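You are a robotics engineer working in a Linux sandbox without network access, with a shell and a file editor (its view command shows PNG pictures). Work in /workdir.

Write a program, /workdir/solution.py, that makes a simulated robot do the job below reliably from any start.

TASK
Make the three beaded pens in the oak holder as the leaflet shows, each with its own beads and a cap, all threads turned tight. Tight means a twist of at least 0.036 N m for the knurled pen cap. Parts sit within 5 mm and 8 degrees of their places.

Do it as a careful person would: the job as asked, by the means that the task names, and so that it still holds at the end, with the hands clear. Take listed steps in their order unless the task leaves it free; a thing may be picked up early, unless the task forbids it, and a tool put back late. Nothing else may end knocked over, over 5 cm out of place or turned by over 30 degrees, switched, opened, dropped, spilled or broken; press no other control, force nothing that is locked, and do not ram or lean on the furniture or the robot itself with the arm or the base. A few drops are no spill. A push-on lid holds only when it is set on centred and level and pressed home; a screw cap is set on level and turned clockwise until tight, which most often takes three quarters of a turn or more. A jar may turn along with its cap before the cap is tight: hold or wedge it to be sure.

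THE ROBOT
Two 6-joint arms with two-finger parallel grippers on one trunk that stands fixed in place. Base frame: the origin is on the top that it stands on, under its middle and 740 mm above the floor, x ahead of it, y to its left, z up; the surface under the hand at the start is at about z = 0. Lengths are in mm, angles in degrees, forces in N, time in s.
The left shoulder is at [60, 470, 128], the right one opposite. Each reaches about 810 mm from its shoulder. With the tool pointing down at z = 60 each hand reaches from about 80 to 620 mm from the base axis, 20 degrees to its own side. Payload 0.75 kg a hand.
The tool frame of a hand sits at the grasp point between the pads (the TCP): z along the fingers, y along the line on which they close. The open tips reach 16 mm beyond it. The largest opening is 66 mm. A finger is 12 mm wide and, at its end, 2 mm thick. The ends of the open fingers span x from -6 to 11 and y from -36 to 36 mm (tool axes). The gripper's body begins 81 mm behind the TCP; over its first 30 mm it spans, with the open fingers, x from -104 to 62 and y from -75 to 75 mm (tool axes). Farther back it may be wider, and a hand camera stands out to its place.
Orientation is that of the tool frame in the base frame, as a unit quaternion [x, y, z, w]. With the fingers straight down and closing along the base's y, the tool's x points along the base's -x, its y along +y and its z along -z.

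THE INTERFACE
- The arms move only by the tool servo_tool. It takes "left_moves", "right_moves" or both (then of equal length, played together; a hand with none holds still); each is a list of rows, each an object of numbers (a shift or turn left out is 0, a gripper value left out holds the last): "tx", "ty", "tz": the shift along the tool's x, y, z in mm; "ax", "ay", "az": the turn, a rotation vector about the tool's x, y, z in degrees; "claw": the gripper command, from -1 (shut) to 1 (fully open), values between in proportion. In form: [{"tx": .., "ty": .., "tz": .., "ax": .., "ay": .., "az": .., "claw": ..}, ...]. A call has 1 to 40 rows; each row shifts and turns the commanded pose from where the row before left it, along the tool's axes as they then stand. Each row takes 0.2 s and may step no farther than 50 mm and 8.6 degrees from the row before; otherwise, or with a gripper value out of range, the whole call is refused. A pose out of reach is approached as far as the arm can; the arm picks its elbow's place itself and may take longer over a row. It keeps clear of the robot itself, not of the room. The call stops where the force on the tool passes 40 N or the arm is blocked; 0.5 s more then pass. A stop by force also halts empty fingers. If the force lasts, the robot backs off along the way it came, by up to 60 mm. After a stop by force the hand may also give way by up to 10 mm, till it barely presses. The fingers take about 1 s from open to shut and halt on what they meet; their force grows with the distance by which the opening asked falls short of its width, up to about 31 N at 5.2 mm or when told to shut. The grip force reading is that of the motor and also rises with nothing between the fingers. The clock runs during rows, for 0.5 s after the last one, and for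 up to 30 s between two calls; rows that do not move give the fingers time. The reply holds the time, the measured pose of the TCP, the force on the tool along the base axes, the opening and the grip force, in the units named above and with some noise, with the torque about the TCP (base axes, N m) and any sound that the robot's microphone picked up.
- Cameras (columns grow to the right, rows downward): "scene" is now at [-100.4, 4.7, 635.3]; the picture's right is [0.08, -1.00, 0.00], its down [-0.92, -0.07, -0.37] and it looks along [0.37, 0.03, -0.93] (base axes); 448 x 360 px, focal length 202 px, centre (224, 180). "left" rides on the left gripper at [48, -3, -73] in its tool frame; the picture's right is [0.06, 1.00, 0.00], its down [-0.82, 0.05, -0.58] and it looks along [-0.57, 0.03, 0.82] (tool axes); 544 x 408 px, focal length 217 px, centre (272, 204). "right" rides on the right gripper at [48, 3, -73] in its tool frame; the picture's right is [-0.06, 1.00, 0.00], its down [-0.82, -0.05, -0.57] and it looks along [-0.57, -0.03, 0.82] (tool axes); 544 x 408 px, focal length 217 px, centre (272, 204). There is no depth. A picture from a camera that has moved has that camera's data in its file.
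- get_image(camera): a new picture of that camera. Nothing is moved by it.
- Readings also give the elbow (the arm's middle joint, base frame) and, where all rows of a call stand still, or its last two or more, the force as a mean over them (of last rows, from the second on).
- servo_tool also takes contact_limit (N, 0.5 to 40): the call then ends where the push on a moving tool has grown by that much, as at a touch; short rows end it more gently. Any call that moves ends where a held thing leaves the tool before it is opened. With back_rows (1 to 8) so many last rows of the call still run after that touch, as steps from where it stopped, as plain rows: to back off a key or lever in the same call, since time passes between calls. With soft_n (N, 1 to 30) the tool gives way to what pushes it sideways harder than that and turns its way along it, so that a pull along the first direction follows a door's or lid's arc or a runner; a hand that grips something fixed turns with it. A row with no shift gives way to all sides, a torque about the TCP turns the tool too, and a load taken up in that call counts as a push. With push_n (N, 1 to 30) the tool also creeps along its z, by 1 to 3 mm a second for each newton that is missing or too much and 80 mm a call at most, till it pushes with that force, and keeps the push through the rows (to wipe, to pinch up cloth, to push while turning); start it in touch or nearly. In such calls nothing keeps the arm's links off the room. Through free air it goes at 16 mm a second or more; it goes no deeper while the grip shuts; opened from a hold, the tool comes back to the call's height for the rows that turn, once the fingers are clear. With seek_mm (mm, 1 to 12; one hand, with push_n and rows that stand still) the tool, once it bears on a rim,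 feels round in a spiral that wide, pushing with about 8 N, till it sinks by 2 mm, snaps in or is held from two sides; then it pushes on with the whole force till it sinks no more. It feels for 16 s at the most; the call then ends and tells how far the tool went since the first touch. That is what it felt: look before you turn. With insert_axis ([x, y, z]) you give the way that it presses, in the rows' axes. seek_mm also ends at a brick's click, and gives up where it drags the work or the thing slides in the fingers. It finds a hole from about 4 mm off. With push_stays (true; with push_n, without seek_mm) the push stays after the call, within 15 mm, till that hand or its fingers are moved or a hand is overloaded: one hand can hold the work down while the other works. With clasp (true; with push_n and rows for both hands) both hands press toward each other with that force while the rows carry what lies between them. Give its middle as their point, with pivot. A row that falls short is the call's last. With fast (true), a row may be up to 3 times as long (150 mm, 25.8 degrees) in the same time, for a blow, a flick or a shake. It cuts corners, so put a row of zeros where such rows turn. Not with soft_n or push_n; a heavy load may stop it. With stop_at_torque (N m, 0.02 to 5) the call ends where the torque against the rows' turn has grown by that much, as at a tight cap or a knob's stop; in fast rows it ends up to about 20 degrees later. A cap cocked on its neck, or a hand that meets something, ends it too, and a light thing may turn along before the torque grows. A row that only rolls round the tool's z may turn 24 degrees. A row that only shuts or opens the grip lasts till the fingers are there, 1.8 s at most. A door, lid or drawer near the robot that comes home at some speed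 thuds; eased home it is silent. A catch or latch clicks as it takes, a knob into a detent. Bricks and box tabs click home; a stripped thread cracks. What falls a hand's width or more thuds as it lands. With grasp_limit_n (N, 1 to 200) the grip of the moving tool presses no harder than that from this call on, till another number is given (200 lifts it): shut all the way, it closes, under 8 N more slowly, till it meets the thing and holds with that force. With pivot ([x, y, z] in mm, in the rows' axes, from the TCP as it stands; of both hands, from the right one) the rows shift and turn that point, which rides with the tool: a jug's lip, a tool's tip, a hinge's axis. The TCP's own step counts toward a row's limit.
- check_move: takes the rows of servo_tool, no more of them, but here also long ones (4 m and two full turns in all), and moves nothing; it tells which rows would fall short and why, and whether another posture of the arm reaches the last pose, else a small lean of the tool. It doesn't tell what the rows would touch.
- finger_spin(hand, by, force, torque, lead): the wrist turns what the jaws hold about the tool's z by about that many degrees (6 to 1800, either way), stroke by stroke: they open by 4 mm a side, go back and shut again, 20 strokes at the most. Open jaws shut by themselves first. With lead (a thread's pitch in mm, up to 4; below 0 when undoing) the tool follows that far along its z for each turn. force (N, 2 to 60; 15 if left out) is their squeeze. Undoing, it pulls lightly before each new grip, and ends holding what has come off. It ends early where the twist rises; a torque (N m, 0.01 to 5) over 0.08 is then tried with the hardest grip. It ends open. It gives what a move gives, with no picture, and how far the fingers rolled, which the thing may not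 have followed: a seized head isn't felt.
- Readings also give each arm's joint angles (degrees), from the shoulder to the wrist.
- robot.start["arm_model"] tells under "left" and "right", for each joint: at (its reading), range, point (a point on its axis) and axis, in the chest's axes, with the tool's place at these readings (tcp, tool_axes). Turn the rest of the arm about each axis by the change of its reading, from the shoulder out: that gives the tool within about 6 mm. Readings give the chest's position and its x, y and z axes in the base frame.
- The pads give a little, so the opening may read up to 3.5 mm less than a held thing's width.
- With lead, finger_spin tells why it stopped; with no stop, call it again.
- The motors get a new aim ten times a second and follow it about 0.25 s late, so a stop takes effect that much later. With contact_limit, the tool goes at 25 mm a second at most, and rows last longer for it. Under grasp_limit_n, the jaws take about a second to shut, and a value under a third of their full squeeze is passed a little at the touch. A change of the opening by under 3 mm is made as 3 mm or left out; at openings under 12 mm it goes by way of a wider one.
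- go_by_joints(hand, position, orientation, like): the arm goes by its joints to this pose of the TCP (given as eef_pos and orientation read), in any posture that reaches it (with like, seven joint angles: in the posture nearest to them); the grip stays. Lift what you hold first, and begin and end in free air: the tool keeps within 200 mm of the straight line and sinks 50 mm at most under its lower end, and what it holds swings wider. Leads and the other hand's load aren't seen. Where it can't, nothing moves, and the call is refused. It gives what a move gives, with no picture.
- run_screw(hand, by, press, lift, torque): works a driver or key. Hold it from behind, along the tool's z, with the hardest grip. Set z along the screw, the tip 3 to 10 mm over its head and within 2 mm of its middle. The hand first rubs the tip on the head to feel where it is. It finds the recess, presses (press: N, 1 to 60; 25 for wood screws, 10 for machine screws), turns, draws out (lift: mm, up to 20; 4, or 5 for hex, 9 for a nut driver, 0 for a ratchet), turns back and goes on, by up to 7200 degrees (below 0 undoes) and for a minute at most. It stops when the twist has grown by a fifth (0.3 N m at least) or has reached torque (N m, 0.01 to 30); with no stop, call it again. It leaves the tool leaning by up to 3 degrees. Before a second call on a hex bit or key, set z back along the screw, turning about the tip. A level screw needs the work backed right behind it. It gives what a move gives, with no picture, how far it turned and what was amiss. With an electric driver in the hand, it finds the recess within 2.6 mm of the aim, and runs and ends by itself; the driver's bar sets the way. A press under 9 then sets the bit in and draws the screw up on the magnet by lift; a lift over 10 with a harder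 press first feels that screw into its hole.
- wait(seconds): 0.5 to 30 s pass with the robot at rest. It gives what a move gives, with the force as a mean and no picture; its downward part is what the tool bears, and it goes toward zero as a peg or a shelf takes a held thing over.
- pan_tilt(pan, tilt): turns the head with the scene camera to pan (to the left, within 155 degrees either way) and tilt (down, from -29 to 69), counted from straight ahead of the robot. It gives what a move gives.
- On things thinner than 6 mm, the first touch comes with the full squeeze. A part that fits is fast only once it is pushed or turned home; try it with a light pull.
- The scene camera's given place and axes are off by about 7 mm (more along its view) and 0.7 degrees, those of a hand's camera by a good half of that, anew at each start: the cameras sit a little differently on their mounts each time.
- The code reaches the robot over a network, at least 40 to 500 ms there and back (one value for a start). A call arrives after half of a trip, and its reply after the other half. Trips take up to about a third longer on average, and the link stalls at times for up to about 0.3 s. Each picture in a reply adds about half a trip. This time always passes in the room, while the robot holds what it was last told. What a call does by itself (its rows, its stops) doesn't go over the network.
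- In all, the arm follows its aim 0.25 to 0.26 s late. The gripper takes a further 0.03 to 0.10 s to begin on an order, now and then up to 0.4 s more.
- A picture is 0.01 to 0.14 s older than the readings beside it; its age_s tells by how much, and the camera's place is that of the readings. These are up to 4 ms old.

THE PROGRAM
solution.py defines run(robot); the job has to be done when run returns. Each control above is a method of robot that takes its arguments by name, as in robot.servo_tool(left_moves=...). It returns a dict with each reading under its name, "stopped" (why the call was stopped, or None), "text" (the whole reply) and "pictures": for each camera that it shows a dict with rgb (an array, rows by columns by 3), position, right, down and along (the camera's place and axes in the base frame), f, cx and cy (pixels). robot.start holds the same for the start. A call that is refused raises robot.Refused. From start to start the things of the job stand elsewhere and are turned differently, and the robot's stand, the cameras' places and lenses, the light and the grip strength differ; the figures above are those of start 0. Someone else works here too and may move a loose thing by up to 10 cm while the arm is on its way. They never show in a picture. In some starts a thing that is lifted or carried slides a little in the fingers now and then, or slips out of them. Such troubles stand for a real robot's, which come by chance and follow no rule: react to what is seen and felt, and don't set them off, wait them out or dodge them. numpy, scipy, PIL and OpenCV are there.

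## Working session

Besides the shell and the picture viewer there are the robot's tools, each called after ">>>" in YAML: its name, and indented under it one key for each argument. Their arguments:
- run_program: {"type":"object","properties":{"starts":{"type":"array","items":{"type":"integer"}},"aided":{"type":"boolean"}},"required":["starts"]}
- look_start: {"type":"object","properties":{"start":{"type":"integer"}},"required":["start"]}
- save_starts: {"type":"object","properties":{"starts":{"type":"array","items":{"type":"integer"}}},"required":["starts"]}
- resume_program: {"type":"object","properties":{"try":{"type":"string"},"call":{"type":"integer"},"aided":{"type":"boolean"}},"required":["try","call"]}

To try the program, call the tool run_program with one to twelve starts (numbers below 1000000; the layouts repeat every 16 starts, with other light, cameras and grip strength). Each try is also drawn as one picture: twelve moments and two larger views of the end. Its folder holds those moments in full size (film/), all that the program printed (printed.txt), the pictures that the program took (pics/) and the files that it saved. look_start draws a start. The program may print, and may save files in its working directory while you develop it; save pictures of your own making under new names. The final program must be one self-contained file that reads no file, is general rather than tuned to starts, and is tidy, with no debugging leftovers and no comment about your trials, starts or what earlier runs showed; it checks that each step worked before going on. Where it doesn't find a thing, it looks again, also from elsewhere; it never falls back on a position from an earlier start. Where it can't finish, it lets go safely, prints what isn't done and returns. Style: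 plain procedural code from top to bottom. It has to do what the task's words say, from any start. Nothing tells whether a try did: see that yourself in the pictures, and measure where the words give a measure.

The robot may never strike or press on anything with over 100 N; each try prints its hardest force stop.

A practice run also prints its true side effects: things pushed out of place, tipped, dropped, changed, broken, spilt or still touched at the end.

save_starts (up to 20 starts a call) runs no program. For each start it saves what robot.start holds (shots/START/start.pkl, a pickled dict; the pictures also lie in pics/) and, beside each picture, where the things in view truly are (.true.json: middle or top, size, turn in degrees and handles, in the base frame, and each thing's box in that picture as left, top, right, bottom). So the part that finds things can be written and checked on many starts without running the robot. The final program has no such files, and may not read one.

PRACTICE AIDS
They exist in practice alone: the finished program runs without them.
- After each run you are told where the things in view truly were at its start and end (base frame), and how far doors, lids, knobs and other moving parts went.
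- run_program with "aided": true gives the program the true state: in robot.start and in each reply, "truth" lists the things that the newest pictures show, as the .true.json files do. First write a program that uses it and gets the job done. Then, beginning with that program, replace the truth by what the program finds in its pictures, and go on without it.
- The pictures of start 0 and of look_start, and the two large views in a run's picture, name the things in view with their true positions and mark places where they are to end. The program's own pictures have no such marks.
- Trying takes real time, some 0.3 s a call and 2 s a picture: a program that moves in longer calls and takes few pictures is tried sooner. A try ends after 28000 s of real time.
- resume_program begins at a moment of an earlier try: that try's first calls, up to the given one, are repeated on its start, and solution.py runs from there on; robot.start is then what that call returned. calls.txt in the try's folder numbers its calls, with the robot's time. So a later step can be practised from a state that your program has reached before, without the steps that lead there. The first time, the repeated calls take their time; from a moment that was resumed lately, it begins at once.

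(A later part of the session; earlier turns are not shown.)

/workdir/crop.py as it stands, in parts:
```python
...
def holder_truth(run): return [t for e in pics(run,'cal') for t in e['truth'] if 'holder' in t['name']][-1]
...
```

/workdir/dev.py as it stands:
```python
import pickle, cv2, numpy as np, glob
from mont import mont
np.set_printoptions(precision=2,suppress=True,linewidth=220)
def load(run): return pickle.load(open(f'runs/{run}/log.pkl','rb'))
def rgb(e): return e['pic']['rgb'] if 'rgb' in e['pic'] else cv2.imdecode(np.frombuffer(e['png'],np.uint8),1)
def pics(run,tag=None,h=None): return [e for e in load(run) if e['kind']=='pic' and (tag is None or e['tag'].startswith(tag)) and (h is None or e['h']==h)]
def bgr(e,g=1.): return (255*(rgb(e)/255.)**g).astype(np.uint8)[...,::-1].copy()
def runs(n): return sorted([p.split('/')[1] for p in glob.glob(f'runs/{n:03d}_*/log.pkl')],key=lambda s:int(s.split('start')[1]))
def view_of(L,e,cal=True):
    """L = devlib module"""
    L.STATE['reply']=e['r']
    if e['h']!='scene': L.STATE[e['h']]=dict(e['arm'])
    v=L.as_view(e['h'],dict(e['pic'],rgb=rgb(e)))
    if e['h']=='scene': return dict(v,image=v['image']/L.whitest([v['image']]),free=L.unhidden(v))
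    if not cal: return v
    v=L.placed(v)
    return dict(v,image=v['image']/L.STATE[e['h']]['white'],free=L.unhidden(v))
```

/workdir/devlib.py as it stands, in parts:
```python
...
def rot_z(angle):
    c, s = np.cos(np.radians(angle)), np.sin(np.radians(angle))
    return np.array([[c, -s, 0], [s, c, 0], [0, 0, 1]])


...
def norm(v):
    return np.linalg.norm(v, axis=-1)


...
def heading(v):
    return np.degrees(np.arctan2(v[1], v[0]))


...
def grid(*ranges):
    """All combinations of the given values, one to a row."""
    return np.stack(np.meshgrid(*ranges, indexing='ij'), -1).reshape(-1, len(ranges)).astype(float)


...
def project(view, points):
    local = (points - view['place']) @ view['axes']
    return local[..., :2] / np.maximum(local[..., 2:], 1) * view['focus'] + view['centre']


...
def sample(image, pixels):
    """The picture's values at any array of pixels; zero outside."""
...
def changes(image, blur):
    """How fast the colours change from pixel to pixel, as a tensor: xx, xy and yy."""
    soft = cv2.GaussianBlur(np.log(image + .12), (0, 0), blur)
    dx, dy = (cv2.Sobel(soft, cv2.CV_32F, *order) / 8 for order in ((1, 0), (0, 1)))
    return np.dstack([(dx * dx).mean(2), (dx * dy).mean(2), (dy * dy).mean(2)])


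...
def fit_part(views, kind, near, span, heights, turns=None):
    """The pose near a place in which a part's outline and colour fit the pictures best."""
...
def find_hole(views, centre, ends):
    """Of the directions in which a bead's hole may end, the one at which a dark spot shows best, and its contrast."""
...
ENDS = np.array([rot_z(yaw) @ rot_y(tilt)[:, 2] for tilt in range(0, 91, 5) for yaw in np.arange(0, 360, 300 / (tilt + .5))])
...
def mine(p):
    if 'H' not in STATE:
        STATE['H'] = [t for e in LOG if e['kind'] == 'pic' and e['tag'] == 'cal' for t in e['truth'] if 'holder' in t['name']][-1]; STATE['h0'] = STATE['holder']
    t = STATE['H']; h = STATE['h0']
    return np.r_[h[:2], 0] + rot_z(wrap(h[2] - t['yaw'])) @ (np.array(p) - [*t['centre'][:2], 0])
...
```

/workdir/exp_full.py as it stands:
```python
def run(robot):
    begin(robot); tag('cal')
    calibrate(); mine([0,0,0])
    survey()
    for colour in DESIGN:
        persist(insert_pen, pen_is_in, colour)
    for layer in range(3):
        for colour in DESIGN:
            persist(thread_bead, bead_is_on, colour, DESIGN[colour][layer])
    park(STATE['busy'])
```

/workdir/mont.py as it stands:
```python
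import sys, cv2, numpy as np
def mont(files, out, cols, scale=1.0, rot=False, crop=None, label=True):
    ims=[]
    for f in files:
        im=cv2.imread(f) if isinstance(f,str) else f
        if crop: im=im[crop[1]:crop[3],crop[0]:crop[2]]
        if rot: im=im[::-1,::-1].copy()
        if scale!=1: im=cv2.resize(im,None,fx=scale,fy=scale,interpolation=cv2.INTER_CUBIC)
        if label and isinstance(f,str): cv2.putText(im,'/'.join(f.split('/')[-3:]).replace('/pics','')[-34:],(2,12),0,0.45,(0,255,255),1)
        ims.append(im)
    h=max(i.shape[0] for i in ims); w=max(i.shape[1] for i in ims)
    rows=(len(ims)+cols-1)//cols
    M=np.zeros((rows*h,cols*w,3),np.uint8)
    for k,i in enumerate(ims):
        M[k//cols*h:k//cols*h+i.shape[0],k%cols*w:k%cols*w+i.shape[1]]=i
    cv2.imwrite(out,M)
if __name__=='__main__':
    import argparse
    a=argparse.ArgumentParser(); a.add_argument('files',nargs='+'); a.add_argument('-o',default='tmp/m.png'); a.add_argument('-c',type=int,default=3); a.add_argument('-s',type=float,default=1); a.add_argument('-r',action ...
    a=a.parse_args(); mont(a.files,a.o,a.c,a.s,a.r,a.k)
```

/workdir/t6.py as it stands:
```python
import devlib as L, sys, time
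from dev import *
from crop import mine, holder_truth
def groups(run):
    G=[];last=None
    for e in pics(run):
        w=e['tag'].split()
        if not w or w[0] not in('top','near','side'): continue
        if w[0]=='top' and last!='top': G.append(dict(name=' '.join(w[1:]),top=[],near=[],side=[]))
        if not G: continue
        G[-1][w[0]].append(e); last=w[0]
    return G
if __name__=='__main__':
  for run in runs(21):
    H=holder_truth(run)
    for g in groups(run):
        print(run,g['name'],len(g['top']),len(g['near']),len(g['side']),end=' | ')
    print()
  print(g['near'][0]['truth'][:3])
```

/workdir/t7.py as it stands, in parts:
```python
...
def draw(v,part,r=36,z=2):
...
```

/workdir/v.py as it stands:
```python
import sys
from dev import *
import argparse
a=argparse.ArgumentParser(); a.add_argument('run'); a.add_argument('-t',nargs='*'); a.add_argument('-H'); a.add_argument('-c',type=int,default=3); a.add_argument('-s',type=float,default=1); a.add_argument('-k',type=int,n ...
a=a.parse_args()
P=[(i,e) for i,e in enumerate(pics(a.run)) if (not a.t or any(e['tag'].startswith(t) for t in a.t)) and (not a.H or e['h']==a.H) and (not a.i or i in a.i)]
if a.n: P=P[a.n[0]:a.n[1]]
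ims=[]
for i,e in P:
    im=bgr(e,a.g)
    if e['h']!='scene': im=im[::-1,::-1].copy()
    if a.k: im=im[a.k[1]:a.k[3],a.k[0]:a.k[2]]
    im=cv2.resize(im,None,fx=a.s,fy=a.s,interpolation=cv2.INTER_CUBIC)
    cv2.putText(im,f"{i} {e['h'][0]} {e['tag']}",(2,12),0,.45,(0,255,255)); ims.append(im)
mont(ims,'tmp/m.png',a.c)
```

View /workdir/tmp/m1.png

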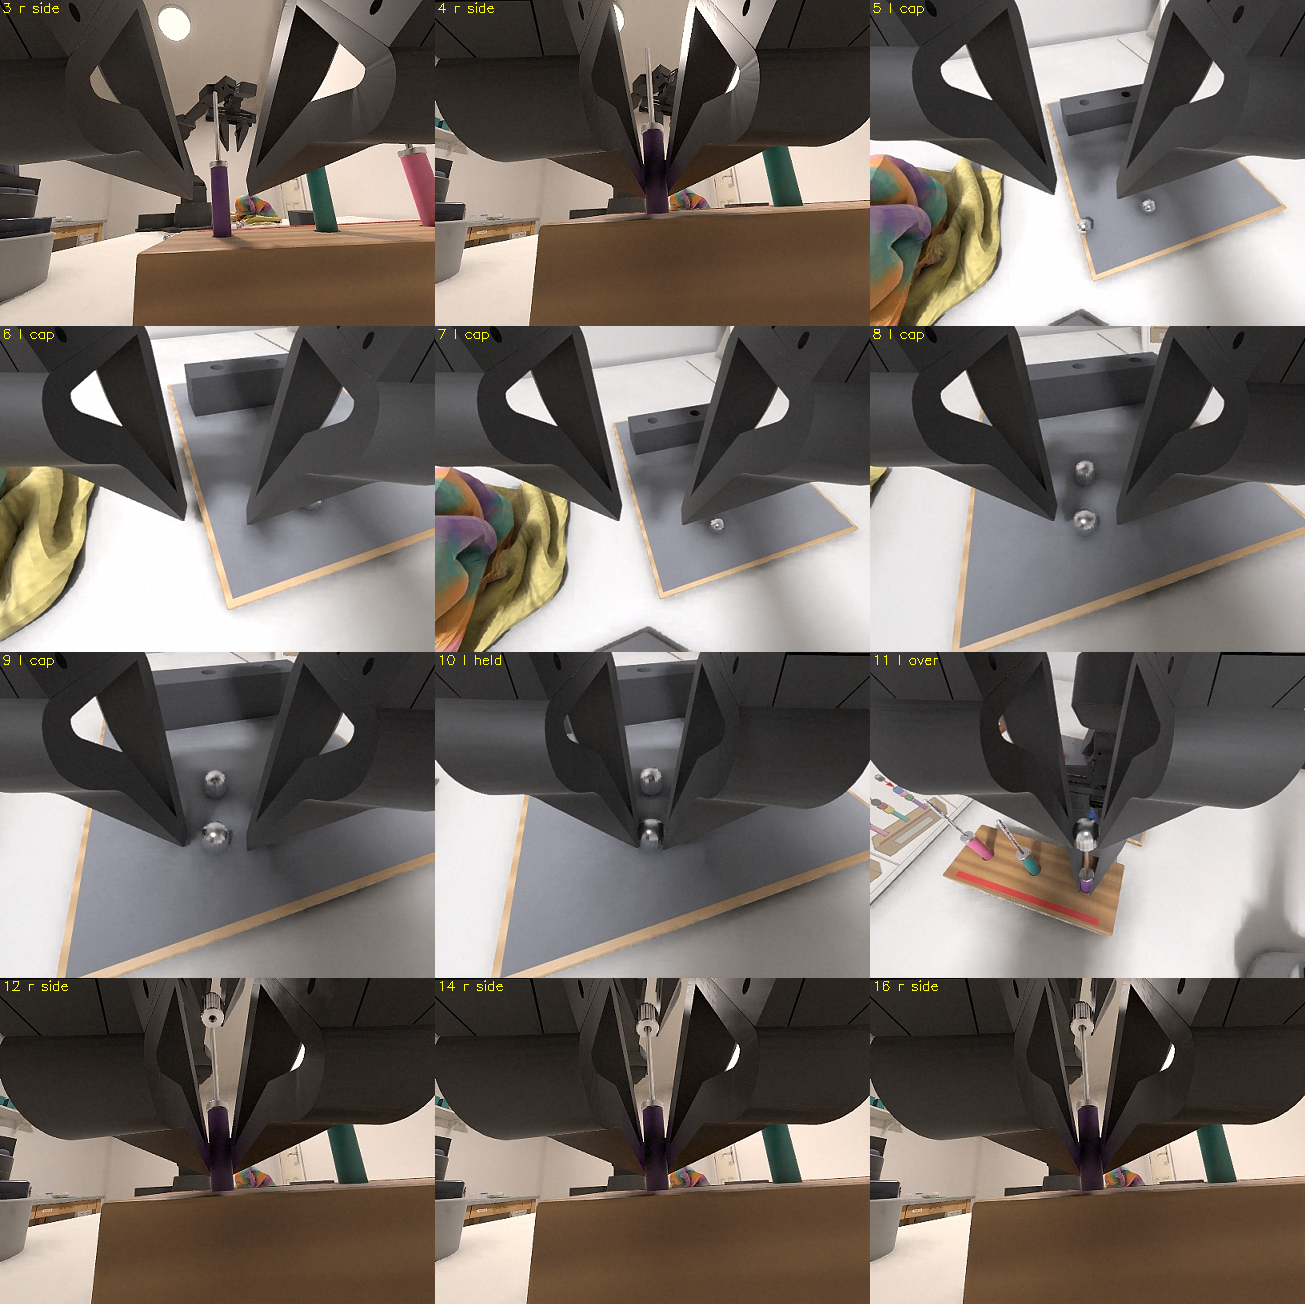

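```bash
cd /workdir; for s in 0 13; do grep -E "dip|arrive" runs/026_start$s/out.txt | awk '/arrive/{printf "\n"} /dip/{printf "%s:%s  ", $3, $4}' | grep . ; done; python v.py 026_start0 -t "on orange" "on black" "on blue" "rod purple blue" -c 4 -s 1.5 -k 170 90 390 330 -g .8
```

```text
8:10.1  12:11.9  16:15.69  
8:7.49  12:10.99  16:16.77  
8:7.87  12:14.16  16:18.74  
8:9.1  12:15.3  16:16.2  
8:6.79  12:10.28  16:15.97  
8:8.98  12:12.78  16:17.86  
8:9.99  12:11.59  16:17.48  
8:8.28  12:12.27  16:15.28  20:18.77  
8:7.71  12:11.98  16:15.36  20:20.24  
8:10.82  12:12.9  16:14.91  
8:8.45  12:16.01  16:17.02  
8:9.85  12:13.34  16:18.59  
8:4.29  12:4.5  
8:2.9  12:2.9  
8:3.4  12:3.71  
8:8.46  12:13.04  16:19.1  
8:7.16  12:12.63  16:13.43  20:20.29  
8:12.03  12:13.82  16:16.83  
8:10.44  12:13.05  16:19.5  
8:11.53  12:14.41  16:18.1  
8:6.38  12:6.48  16:6.5  
8:5.66  12:5.77  
8:6.67  12:6.88  16:16.02  
```

View /workdir/tmp/m.png

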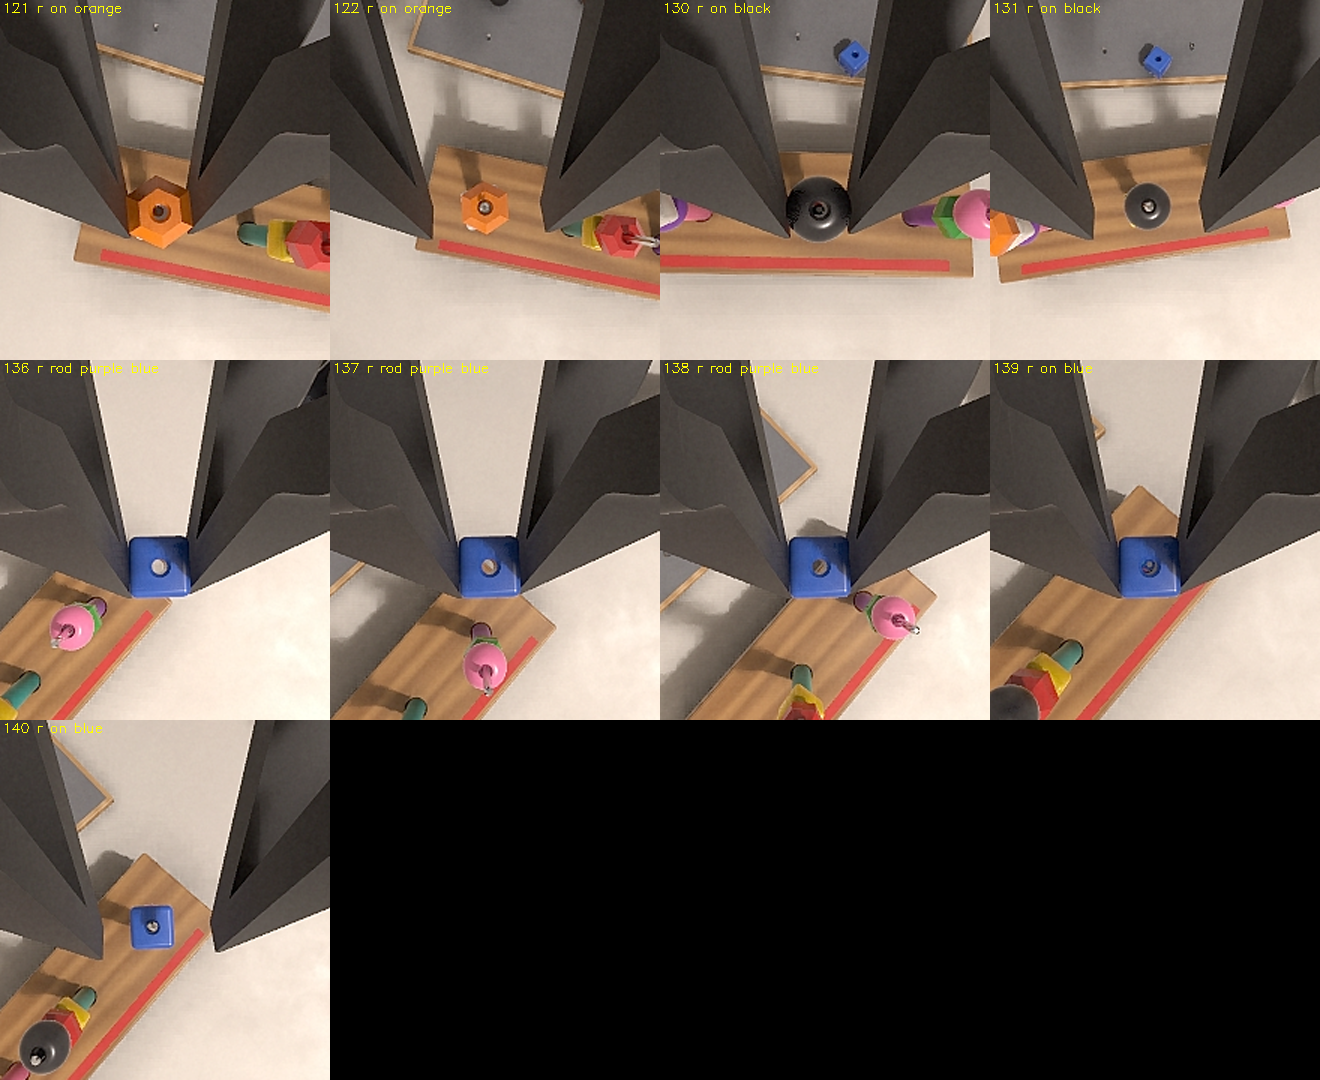

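```bash
cd /workdir; cat crop.py; cat t7.py; python - <<'EOF'
from dev import *
import collections
for r in runs(20)+runs(21): print(r, [(k,n) for k,n in collections.Counter((e['tag'][:22]) for e in pics(r)).items() if 'cap' in k])
EOF
```

```text
import devlib as L, sys
from dev import *
def mine(e,H,p):
    h=e['holder']; return np.r_[h[:2],0]+L.rot_z(L.wrap(h[2]-H['yaw']))@(np.array(p)-[*H['centre'][:2],0])
def holder_truth(run): return [t for e in pics(run,'cal') for t in e['truth'] if 'holder' in t['name']][-1]
if __name__=='__main__':
  ims=[]
  for run in runs(int(sys.argv[1])):
    for e in pics(run):
        if e['tag'].split()[0] not in sys.argv[2].split(','): continue
        v=view_of(L,e); u=L.project(L.in_tool(v),L.HELD).round().astype(int)
        im=np.clip(v['image'][u[1]-36:u[1]+36,u[0]-36:u[0]+36][::-1,::-1,::-1],0,1)**.7*255
        im=cv2.resize(im.astype(np.uint8),None,fx=2,fy=2,interpolation=cv2.INTER_CUBIC); cv2.putText(im,e['tag'][:12],(1,9),0,.35,(0,255,255)); ims.append(im)
  mont(ims,'tmp/a.png',12); print(len(ims))
import devlib as L, sys, time
from dev import *
from crop import mine, holder_truth
from t6 import groups
def draw(v,part,r=36,z=2):
    c=L.project(v,part['centre']); u=c.round().astype(int)
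    im=np.pad(np.clip(v['image'],0,1),((r,r),(r,r),(0,0)))[u[1]:u[1]+2*r,u[0]:u[0]+2*r][...,::-1]**.7*255
    im=cv2.resize(im.astype(np.uint8),None,fx=z,fy=z,interpolation=cv2.INTER_CUBIC)
    f=lambda p:tuple(((p-u+r+.5)*z-.5).round().astype(int))
    rim,_=L.silhouette(v,L.CORNERS[L.SHAPES[part['kind']]]@part['axes'].T,part['centre'])
    for p in rim[::2]: cv2.circle(im,f(c+p),0,(0,255,0),-1)
    if 'hole' in part:
        h=part['hole']*np.sign(part['hole']@(v['place']-part['centre']))
        cv2.circle(im,f(L.project(v,part['centre']+7.5*h)),1,(0,255,255),-1)
    return im
if __name__=='__main__':
  ims=[];rng=np.random.default_rng(0)
  for run in runs(21):
    H=holder_truth(run)
    for g in groups(run):
        kind='cap' if 'cap' in g['name'] else g['name'].split()[0]
        V=[view_of(L,e) for e in g['top']]; N=view_of(L,g['near'][0])
        guess=N['tool'][0]+N['tool'][1]@L.HELD-14*L.UP
        T=[t for t in g['near'][0]['truth'] if t['name']==g['name']]
        if not T: print(run,kind,'gone'); continue
        t=min(T,key=lambda t:L.norm(mine(g['near'][0],H,t['centre'])-guess)); p=mine(g['near'][0],H,t['centre'])
        t0=time.time(); part=L.fit_part(V,kind,p+rng.uniform(-4,4,3),8,[8,12,16,20]); dt=time.time()-t0
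        p3=L.fit_part(V+[N],kind,part['centre'],2,part['centre'][2]+np.arange(-3,4,1.5))
        print(run[4:],kind.ljust(6),'tilt',int(t['tilt']),'e',(part['centre']-p).round(1),(p3['centre']-part['centre']).round(1),'cl %.2f co %.2f'%(part['clear'],part['colour']),'ax',part['axes'][:,2].round(1),'yaw',int(L.wrap(L.heading(part['axes'][:,1])-t['yaw'])%(90 if 'cube' in g['name'] else 60)),'%.1fs'%dt)
        ims.append(draw(V[0],part)); ims.append(draw(N,p3))
  mont(ims,'tmp/a.png',12)
020_start8 [('top knurled pen cap', 3), ('near knurled pen cap', 3), ('side knurled pen cap', 9)]
020_start12 [('top knurled pen cap', 3), ('near knurled pen cap', 2), ('side knurled pen cap', 6)]
021_start1 [('top knurled pen cap', 6), ('near knurled pen cap', 3), ('side knurled pen cap', 3)]
021_start3 [('top knurled pen cap', 6), ('near knurled pen cap', 3), ('side knurled pen cap', 3)]
021_start5 [('top knurled pen cap', 6), ('near knurled pen cap', 3)]
021_start6 [('top knurled pen cap', 6), ('near knurled pen cap', 3), ('side knurled pen cap', 3)]
021_start7 [('top knurled pen cap', 6), ('near knurled pen cap', 3)]
021_start13 [('top knurled pen cap', 6), ('near knurled pen cap', 3)]
021_start15 [('top knurled pen cap', 6), ('near knurled pen cap', 3)]
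```

```bash
cd /workdir; cat > t12.py <<'EOF'
import devlib as L, sys
from dev import *
from crop import mine, holder_truth
from t6 import groups
from t7 import draw
ims=[]
for run in runs(21):
    H=holder_truth(run)
    for g in groups(run):
        if 'cap' not in g['name']: continue
        V=[view_of(L,e) for e in g['top']]; N=view_of(L,g['near'][0])
        guess=N['tool'][0]+N['tool'][1]@L.HELD-14*L.UP
        T=[t for t in g['near'][0]['truth'] if t['name']==g['name']]
        if not T: continue
        t=min(T,key=lambda t:L.norm(mine(g['near'][0],H,t['centre'])-guess)); p=mine(g['near'][0],H,t['centre'])
        part=dict(kind='cap',centre=p,axes=np.eye(3))
        row=[]
        for v in V+[N]:
            u=L.project(v,p).round().astype(int); r=26
            im=np.pad(np.clip(v['image'],0,1.2)/1.2,((r,r),(r,r),(0,0)))[u[1]:u[1]+2*r,u[0]:u[0]+2*r][::-1,::-1,::-1]**.8*255
            im=cv2.resize(im.astype(np.uint8),None,fx=2.7,fy=2.7,interpolation=cv2.INTER_CUBIC); cv2.putText(im,'%s t%d z%d'%(run[9:],t['tilt'],t['centre'][2]),(1,10),0,.4,(0,0,255)); ims.append(im)
mont(ims,'tmp/a.png',9); print(len(ims))
EOF
python t12.py
```

```text
63
```

View /workdir/tmp/a.png

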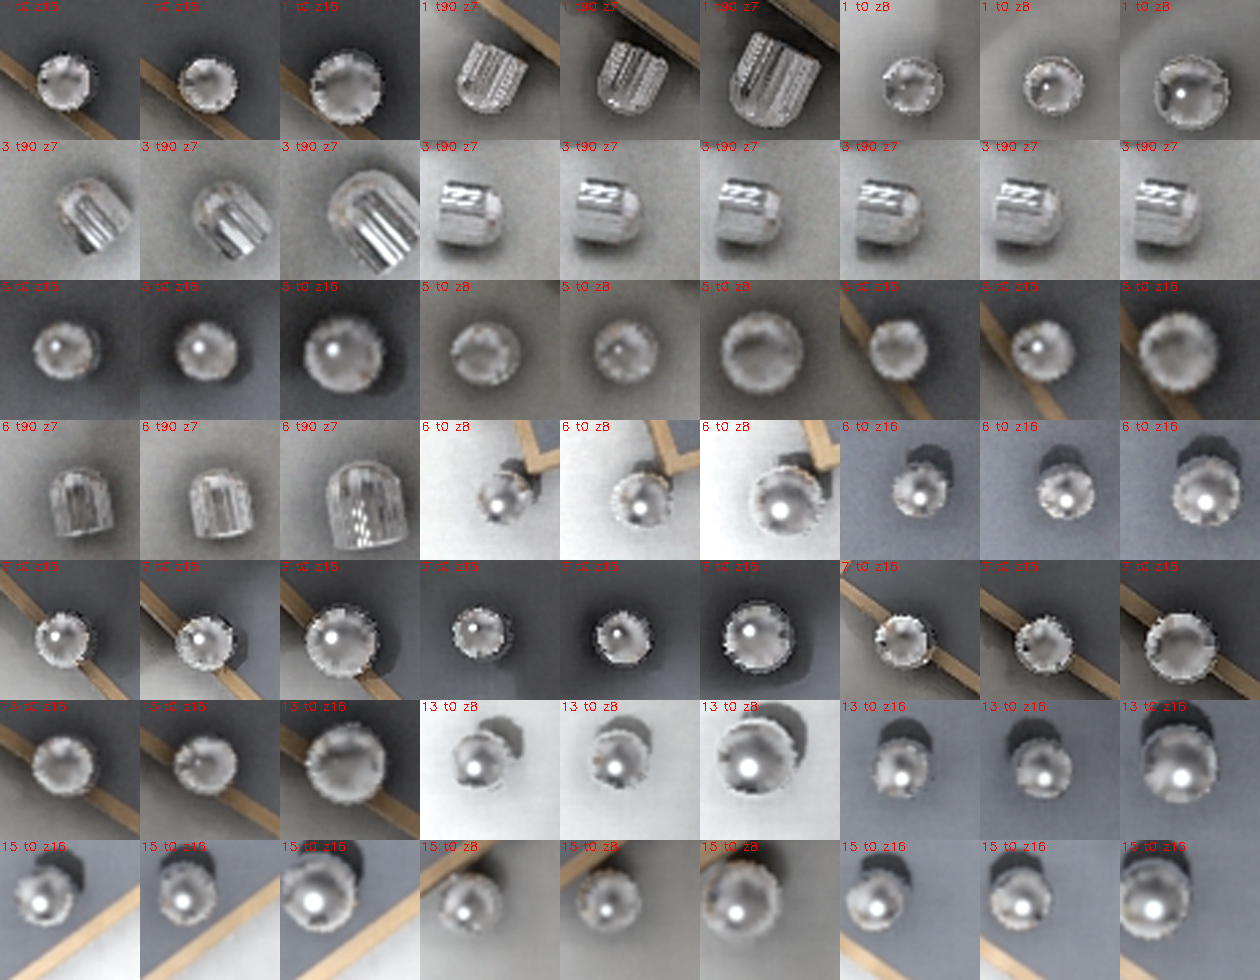

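```bash
cd /workdir; cat >> src/d_parts.py <<'EOF'
def grain(views, centre):
    """The heading of the grooves on a cap, and how clearly they show: only a lying cap has any on top."""
    steps = np.arange(-6, 6.1, .4)
    patch = grid(steps, steps, [5]).reshape(len(steps), len(steps), 3)
    tensors = np.concatenate([changes(sample(view['image'], project(view, centre + patch)), .9)[norm(patch[..., :2]) < 4.2] for view in views])
    yy, xy, xx = (tensors / (tensors[:, :1] + tensors[:, 2:] + 1e-4)).sum(0)
    return heading([yy - xx, -2 * xy]) / 2, np.hypot(yy - xx, 2 * xy) / (xx + yy)


EOF
python build.py dev exp_full.py; cat > t12.py <<'EOF'
import devlib as L, sys
from dev import *
from crop import mine, holder_truth
from t6 import groups
from t7 import draw
ims=[]; rng=np.random.default_rng(0)
for run in runs(21):
    H=holder_truth(run)
    for g in groups(run):
        if 'cap' not in g['name']: continue
        V=[view_of(L,e) for e in g['top']]; N=view_of(L,g['near'][0])
        guess=N['tool'][0]+N['tool'][1]@L.HELD-14*L.UP
        T=[t for t in g['near'][0]['truth'] if t['name']==g['name']]
        if not T: continue
        t=min(T,key=lambda t:L.norm(mine(g['near'][0],H,t['centre'])-guess)); p=mine(g['near'][0],H,t['centre'])
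        part=L.fit_part(V+[N],'cap',p+rng.uniform(-4,4,3)*[1,1,0],8,[8,12,16])
        yaw,c=L.grain(V+[N],part['centre']); c2=L.grain(V,part['centre'])[1]
        turns=[L.rot_z(yaw+k)@L.LYING for k in (0,180)] if c>.4 else [np.eye(3)]
        p2=L.fit_part(V+[N],'cap',part['centre'],4,[8,12,16],turns)
        alt=[L.fit_part(V+[N],'cap',part['centre'],4,[8,12,16],[x]) for x in turns]
        print(run[4:],'tilt',int(t['tilt']),'e',(part['centre']-p).round(1),'ax',part['axes'][:,2].round(1),'grain %.0f %.2f %.2f'%(yaw,c,c2),'e',(p2['centre']-p).round(1),'cl %.2f co %.2f'%(p2['clear'],p2['colour']),[round(float(a['clear']),2) for a in alt], 'hole %.2f'%L.find_hole(V,p2['centre'],L.ENDS[L.ENDS[:,2]>.5])[1])
        ims.append(draw(N,p2,26,3))
mont(ims,'tmp/a.png',7); print(len(ims))
EOF
python t12.py
```

```text
start1 tilt 0 e [-3.1 -1.7  3.2] ax [0. 0. 1.] grain -44 0.35 0.31 e [-3.  -1.6  2.6] cl 1.24 co 0.99 [1.24] hole 0.22
start1 tilt 90 e [-3.1 -1.7 -0.2] ax [-1.  -0.1  0. ] grain 5 0.46 0.42 e [-3.1 -1.7  0. ] cl 1.22 co 0.99 [1.01, 1.22] hole 0.17
start1 tilt 0 e [-3.2 -2.7 -0.6] ax [0. 0. 1.] grain -50 0.22 0.19 e [-3.2 -2.7 -0.4] cl 0.93 co 0.98 [0.93] hole 0.34
start3 tilt 90 e [-3.3 -2.6 -0.4] ax [1.  0.1 0. ] grain 8 0.39 0.34 e [-5.2 -5.9 -2.2] cl 0.65 co 0.99 [0.65] hole 0.23
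start3 tilt 90 e [-3.6 -3.6  0.4] ax [1.  0.2 0. ] grain 13 0.20 0.17 e [-3.6 -5.9  3.8] cl 0.76 co 0.96 [0.76] hole 0.35
start3 tilt 90 e [-3.4 -4.2  1.4] ax [1.  0.3 0. ] grain 11 0.26 0.27 e [-4.9 -3.4  1.2] cl 0.73 co 0.99 [0.73] hole 0.29
start5 tilt 0 e [-1.  -0.2  1.8] ax [0. 0. 1.] grain -45 0.12 0.09 e [-1.  -0.2  2. ] cl 1.24 co 1.00 [1.24] hole 0.15
start5 tilt 0 e [-1.2  0.1  1.2] ax [0. 0. 1.] grain -43 0.30 0.20 e [-1.2  0.1  0.8] cl 1.14 co 1.00 [1.14] hole 0.14
start5 tilt 0 e [-1.6  0.8  3.2] ax [0. 0. 1.] grain -34 0.23 0.24 e [-1.6  0.8  3.2] cl 1.23 co 1.00 [1.23] hole 0.19
start6 tilt 90 e [-3.  -2.9 -0.8] ax [1.  0.2 0. ] grain 14 0.24 0.30 e [-5.6 -3.8  0.2] cl 0.83 co 1.00 [0.83] hole 0.31
start6 tilt 0 e [-3.6 -3.8  5.4] ax [0. 0. 1.] grain 8 0.10 0.21 e [-3.6 -3.7  5.6] cl 0.68 co 0.98 [0.68] hole 0.30
start6 tilt 0 e [-3.2 -1.6  3.2] ax [0. 0. 1.] grain 13 0.17 0.12 e [-3.1 -1.6  3.2] cl 0.93 co 1.00 [0.93] hole 0.11
start7 tilt 0 e [-2.8 -1.2  3.2] ax [0. 0. 1.] grain -45 0.09 0.03 e [-2.8 -1.2  3.2] cl 1.07 co 1.00 [1.07] hole 0.16
start7 tilt 0 e [-2.3 -0.8  1.8] ax [0. 0. 1.] grain -38 0.08 0.08 e [-2.3 -0.8  1.8] cl 1.18 co 1.00 [1.18] hole 0.12
start7 tilt 0 e [-3.9 -0.6  0.2] ax [0. 0. 1.] grain -38 0.33 0.23 e [-3.8 -0.6  1.2] cl 1.17 co 0.98 [1.17] hole 0.25
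start13 tilt 0 e [0.2 1.1 3.2] ax [0. 0. 1.] grain -41 0.24 0.16 e [0.3 1.  3.2] cl 1.24 co 1.00 [1.24] hole 0.25
start13 tilt 0 e [ 4.4 -2.  -3. ] ax [0. 0. 1.] grain 19 0.47 0.46 e [ 5.3 -0.8  0.2] cl 0.69 co 1.00 [0.69, 0.67] hole 0.26
start13 tilt 0 e [ 1.5  0.3 -3. ] ax [0. 0. 1.] grain 1 0.23 0.23 e [ 1.5  0.3 -4.8] cl 0.88 co 1.00 [0.88] hole 0.26
start15 tilt 0 e [5.4 2.5 1.4] ax [0. 0. 1.] grain 3 0.12 0.16 e [5.4 2.5 1.2] cl 0.88 co 1.00 [0.88] hole 0.12
start15 tilt 0 e [ 3.7  2.9 -3. ] ax [0. 0. 1.] grain -3 0.09 0.12 e [4.2 3.1 1.2] cl 0.73 co 1.00 [0.73] hole 0.27
start15 tilt 0 e [6.7 2.3 2.2] ax [0. 0. 1.] grain 7 0.20 0.23 e [6.7 2.3 2.2] cl 0.88 co 1.00 [0.88] hole 0.12
21
```

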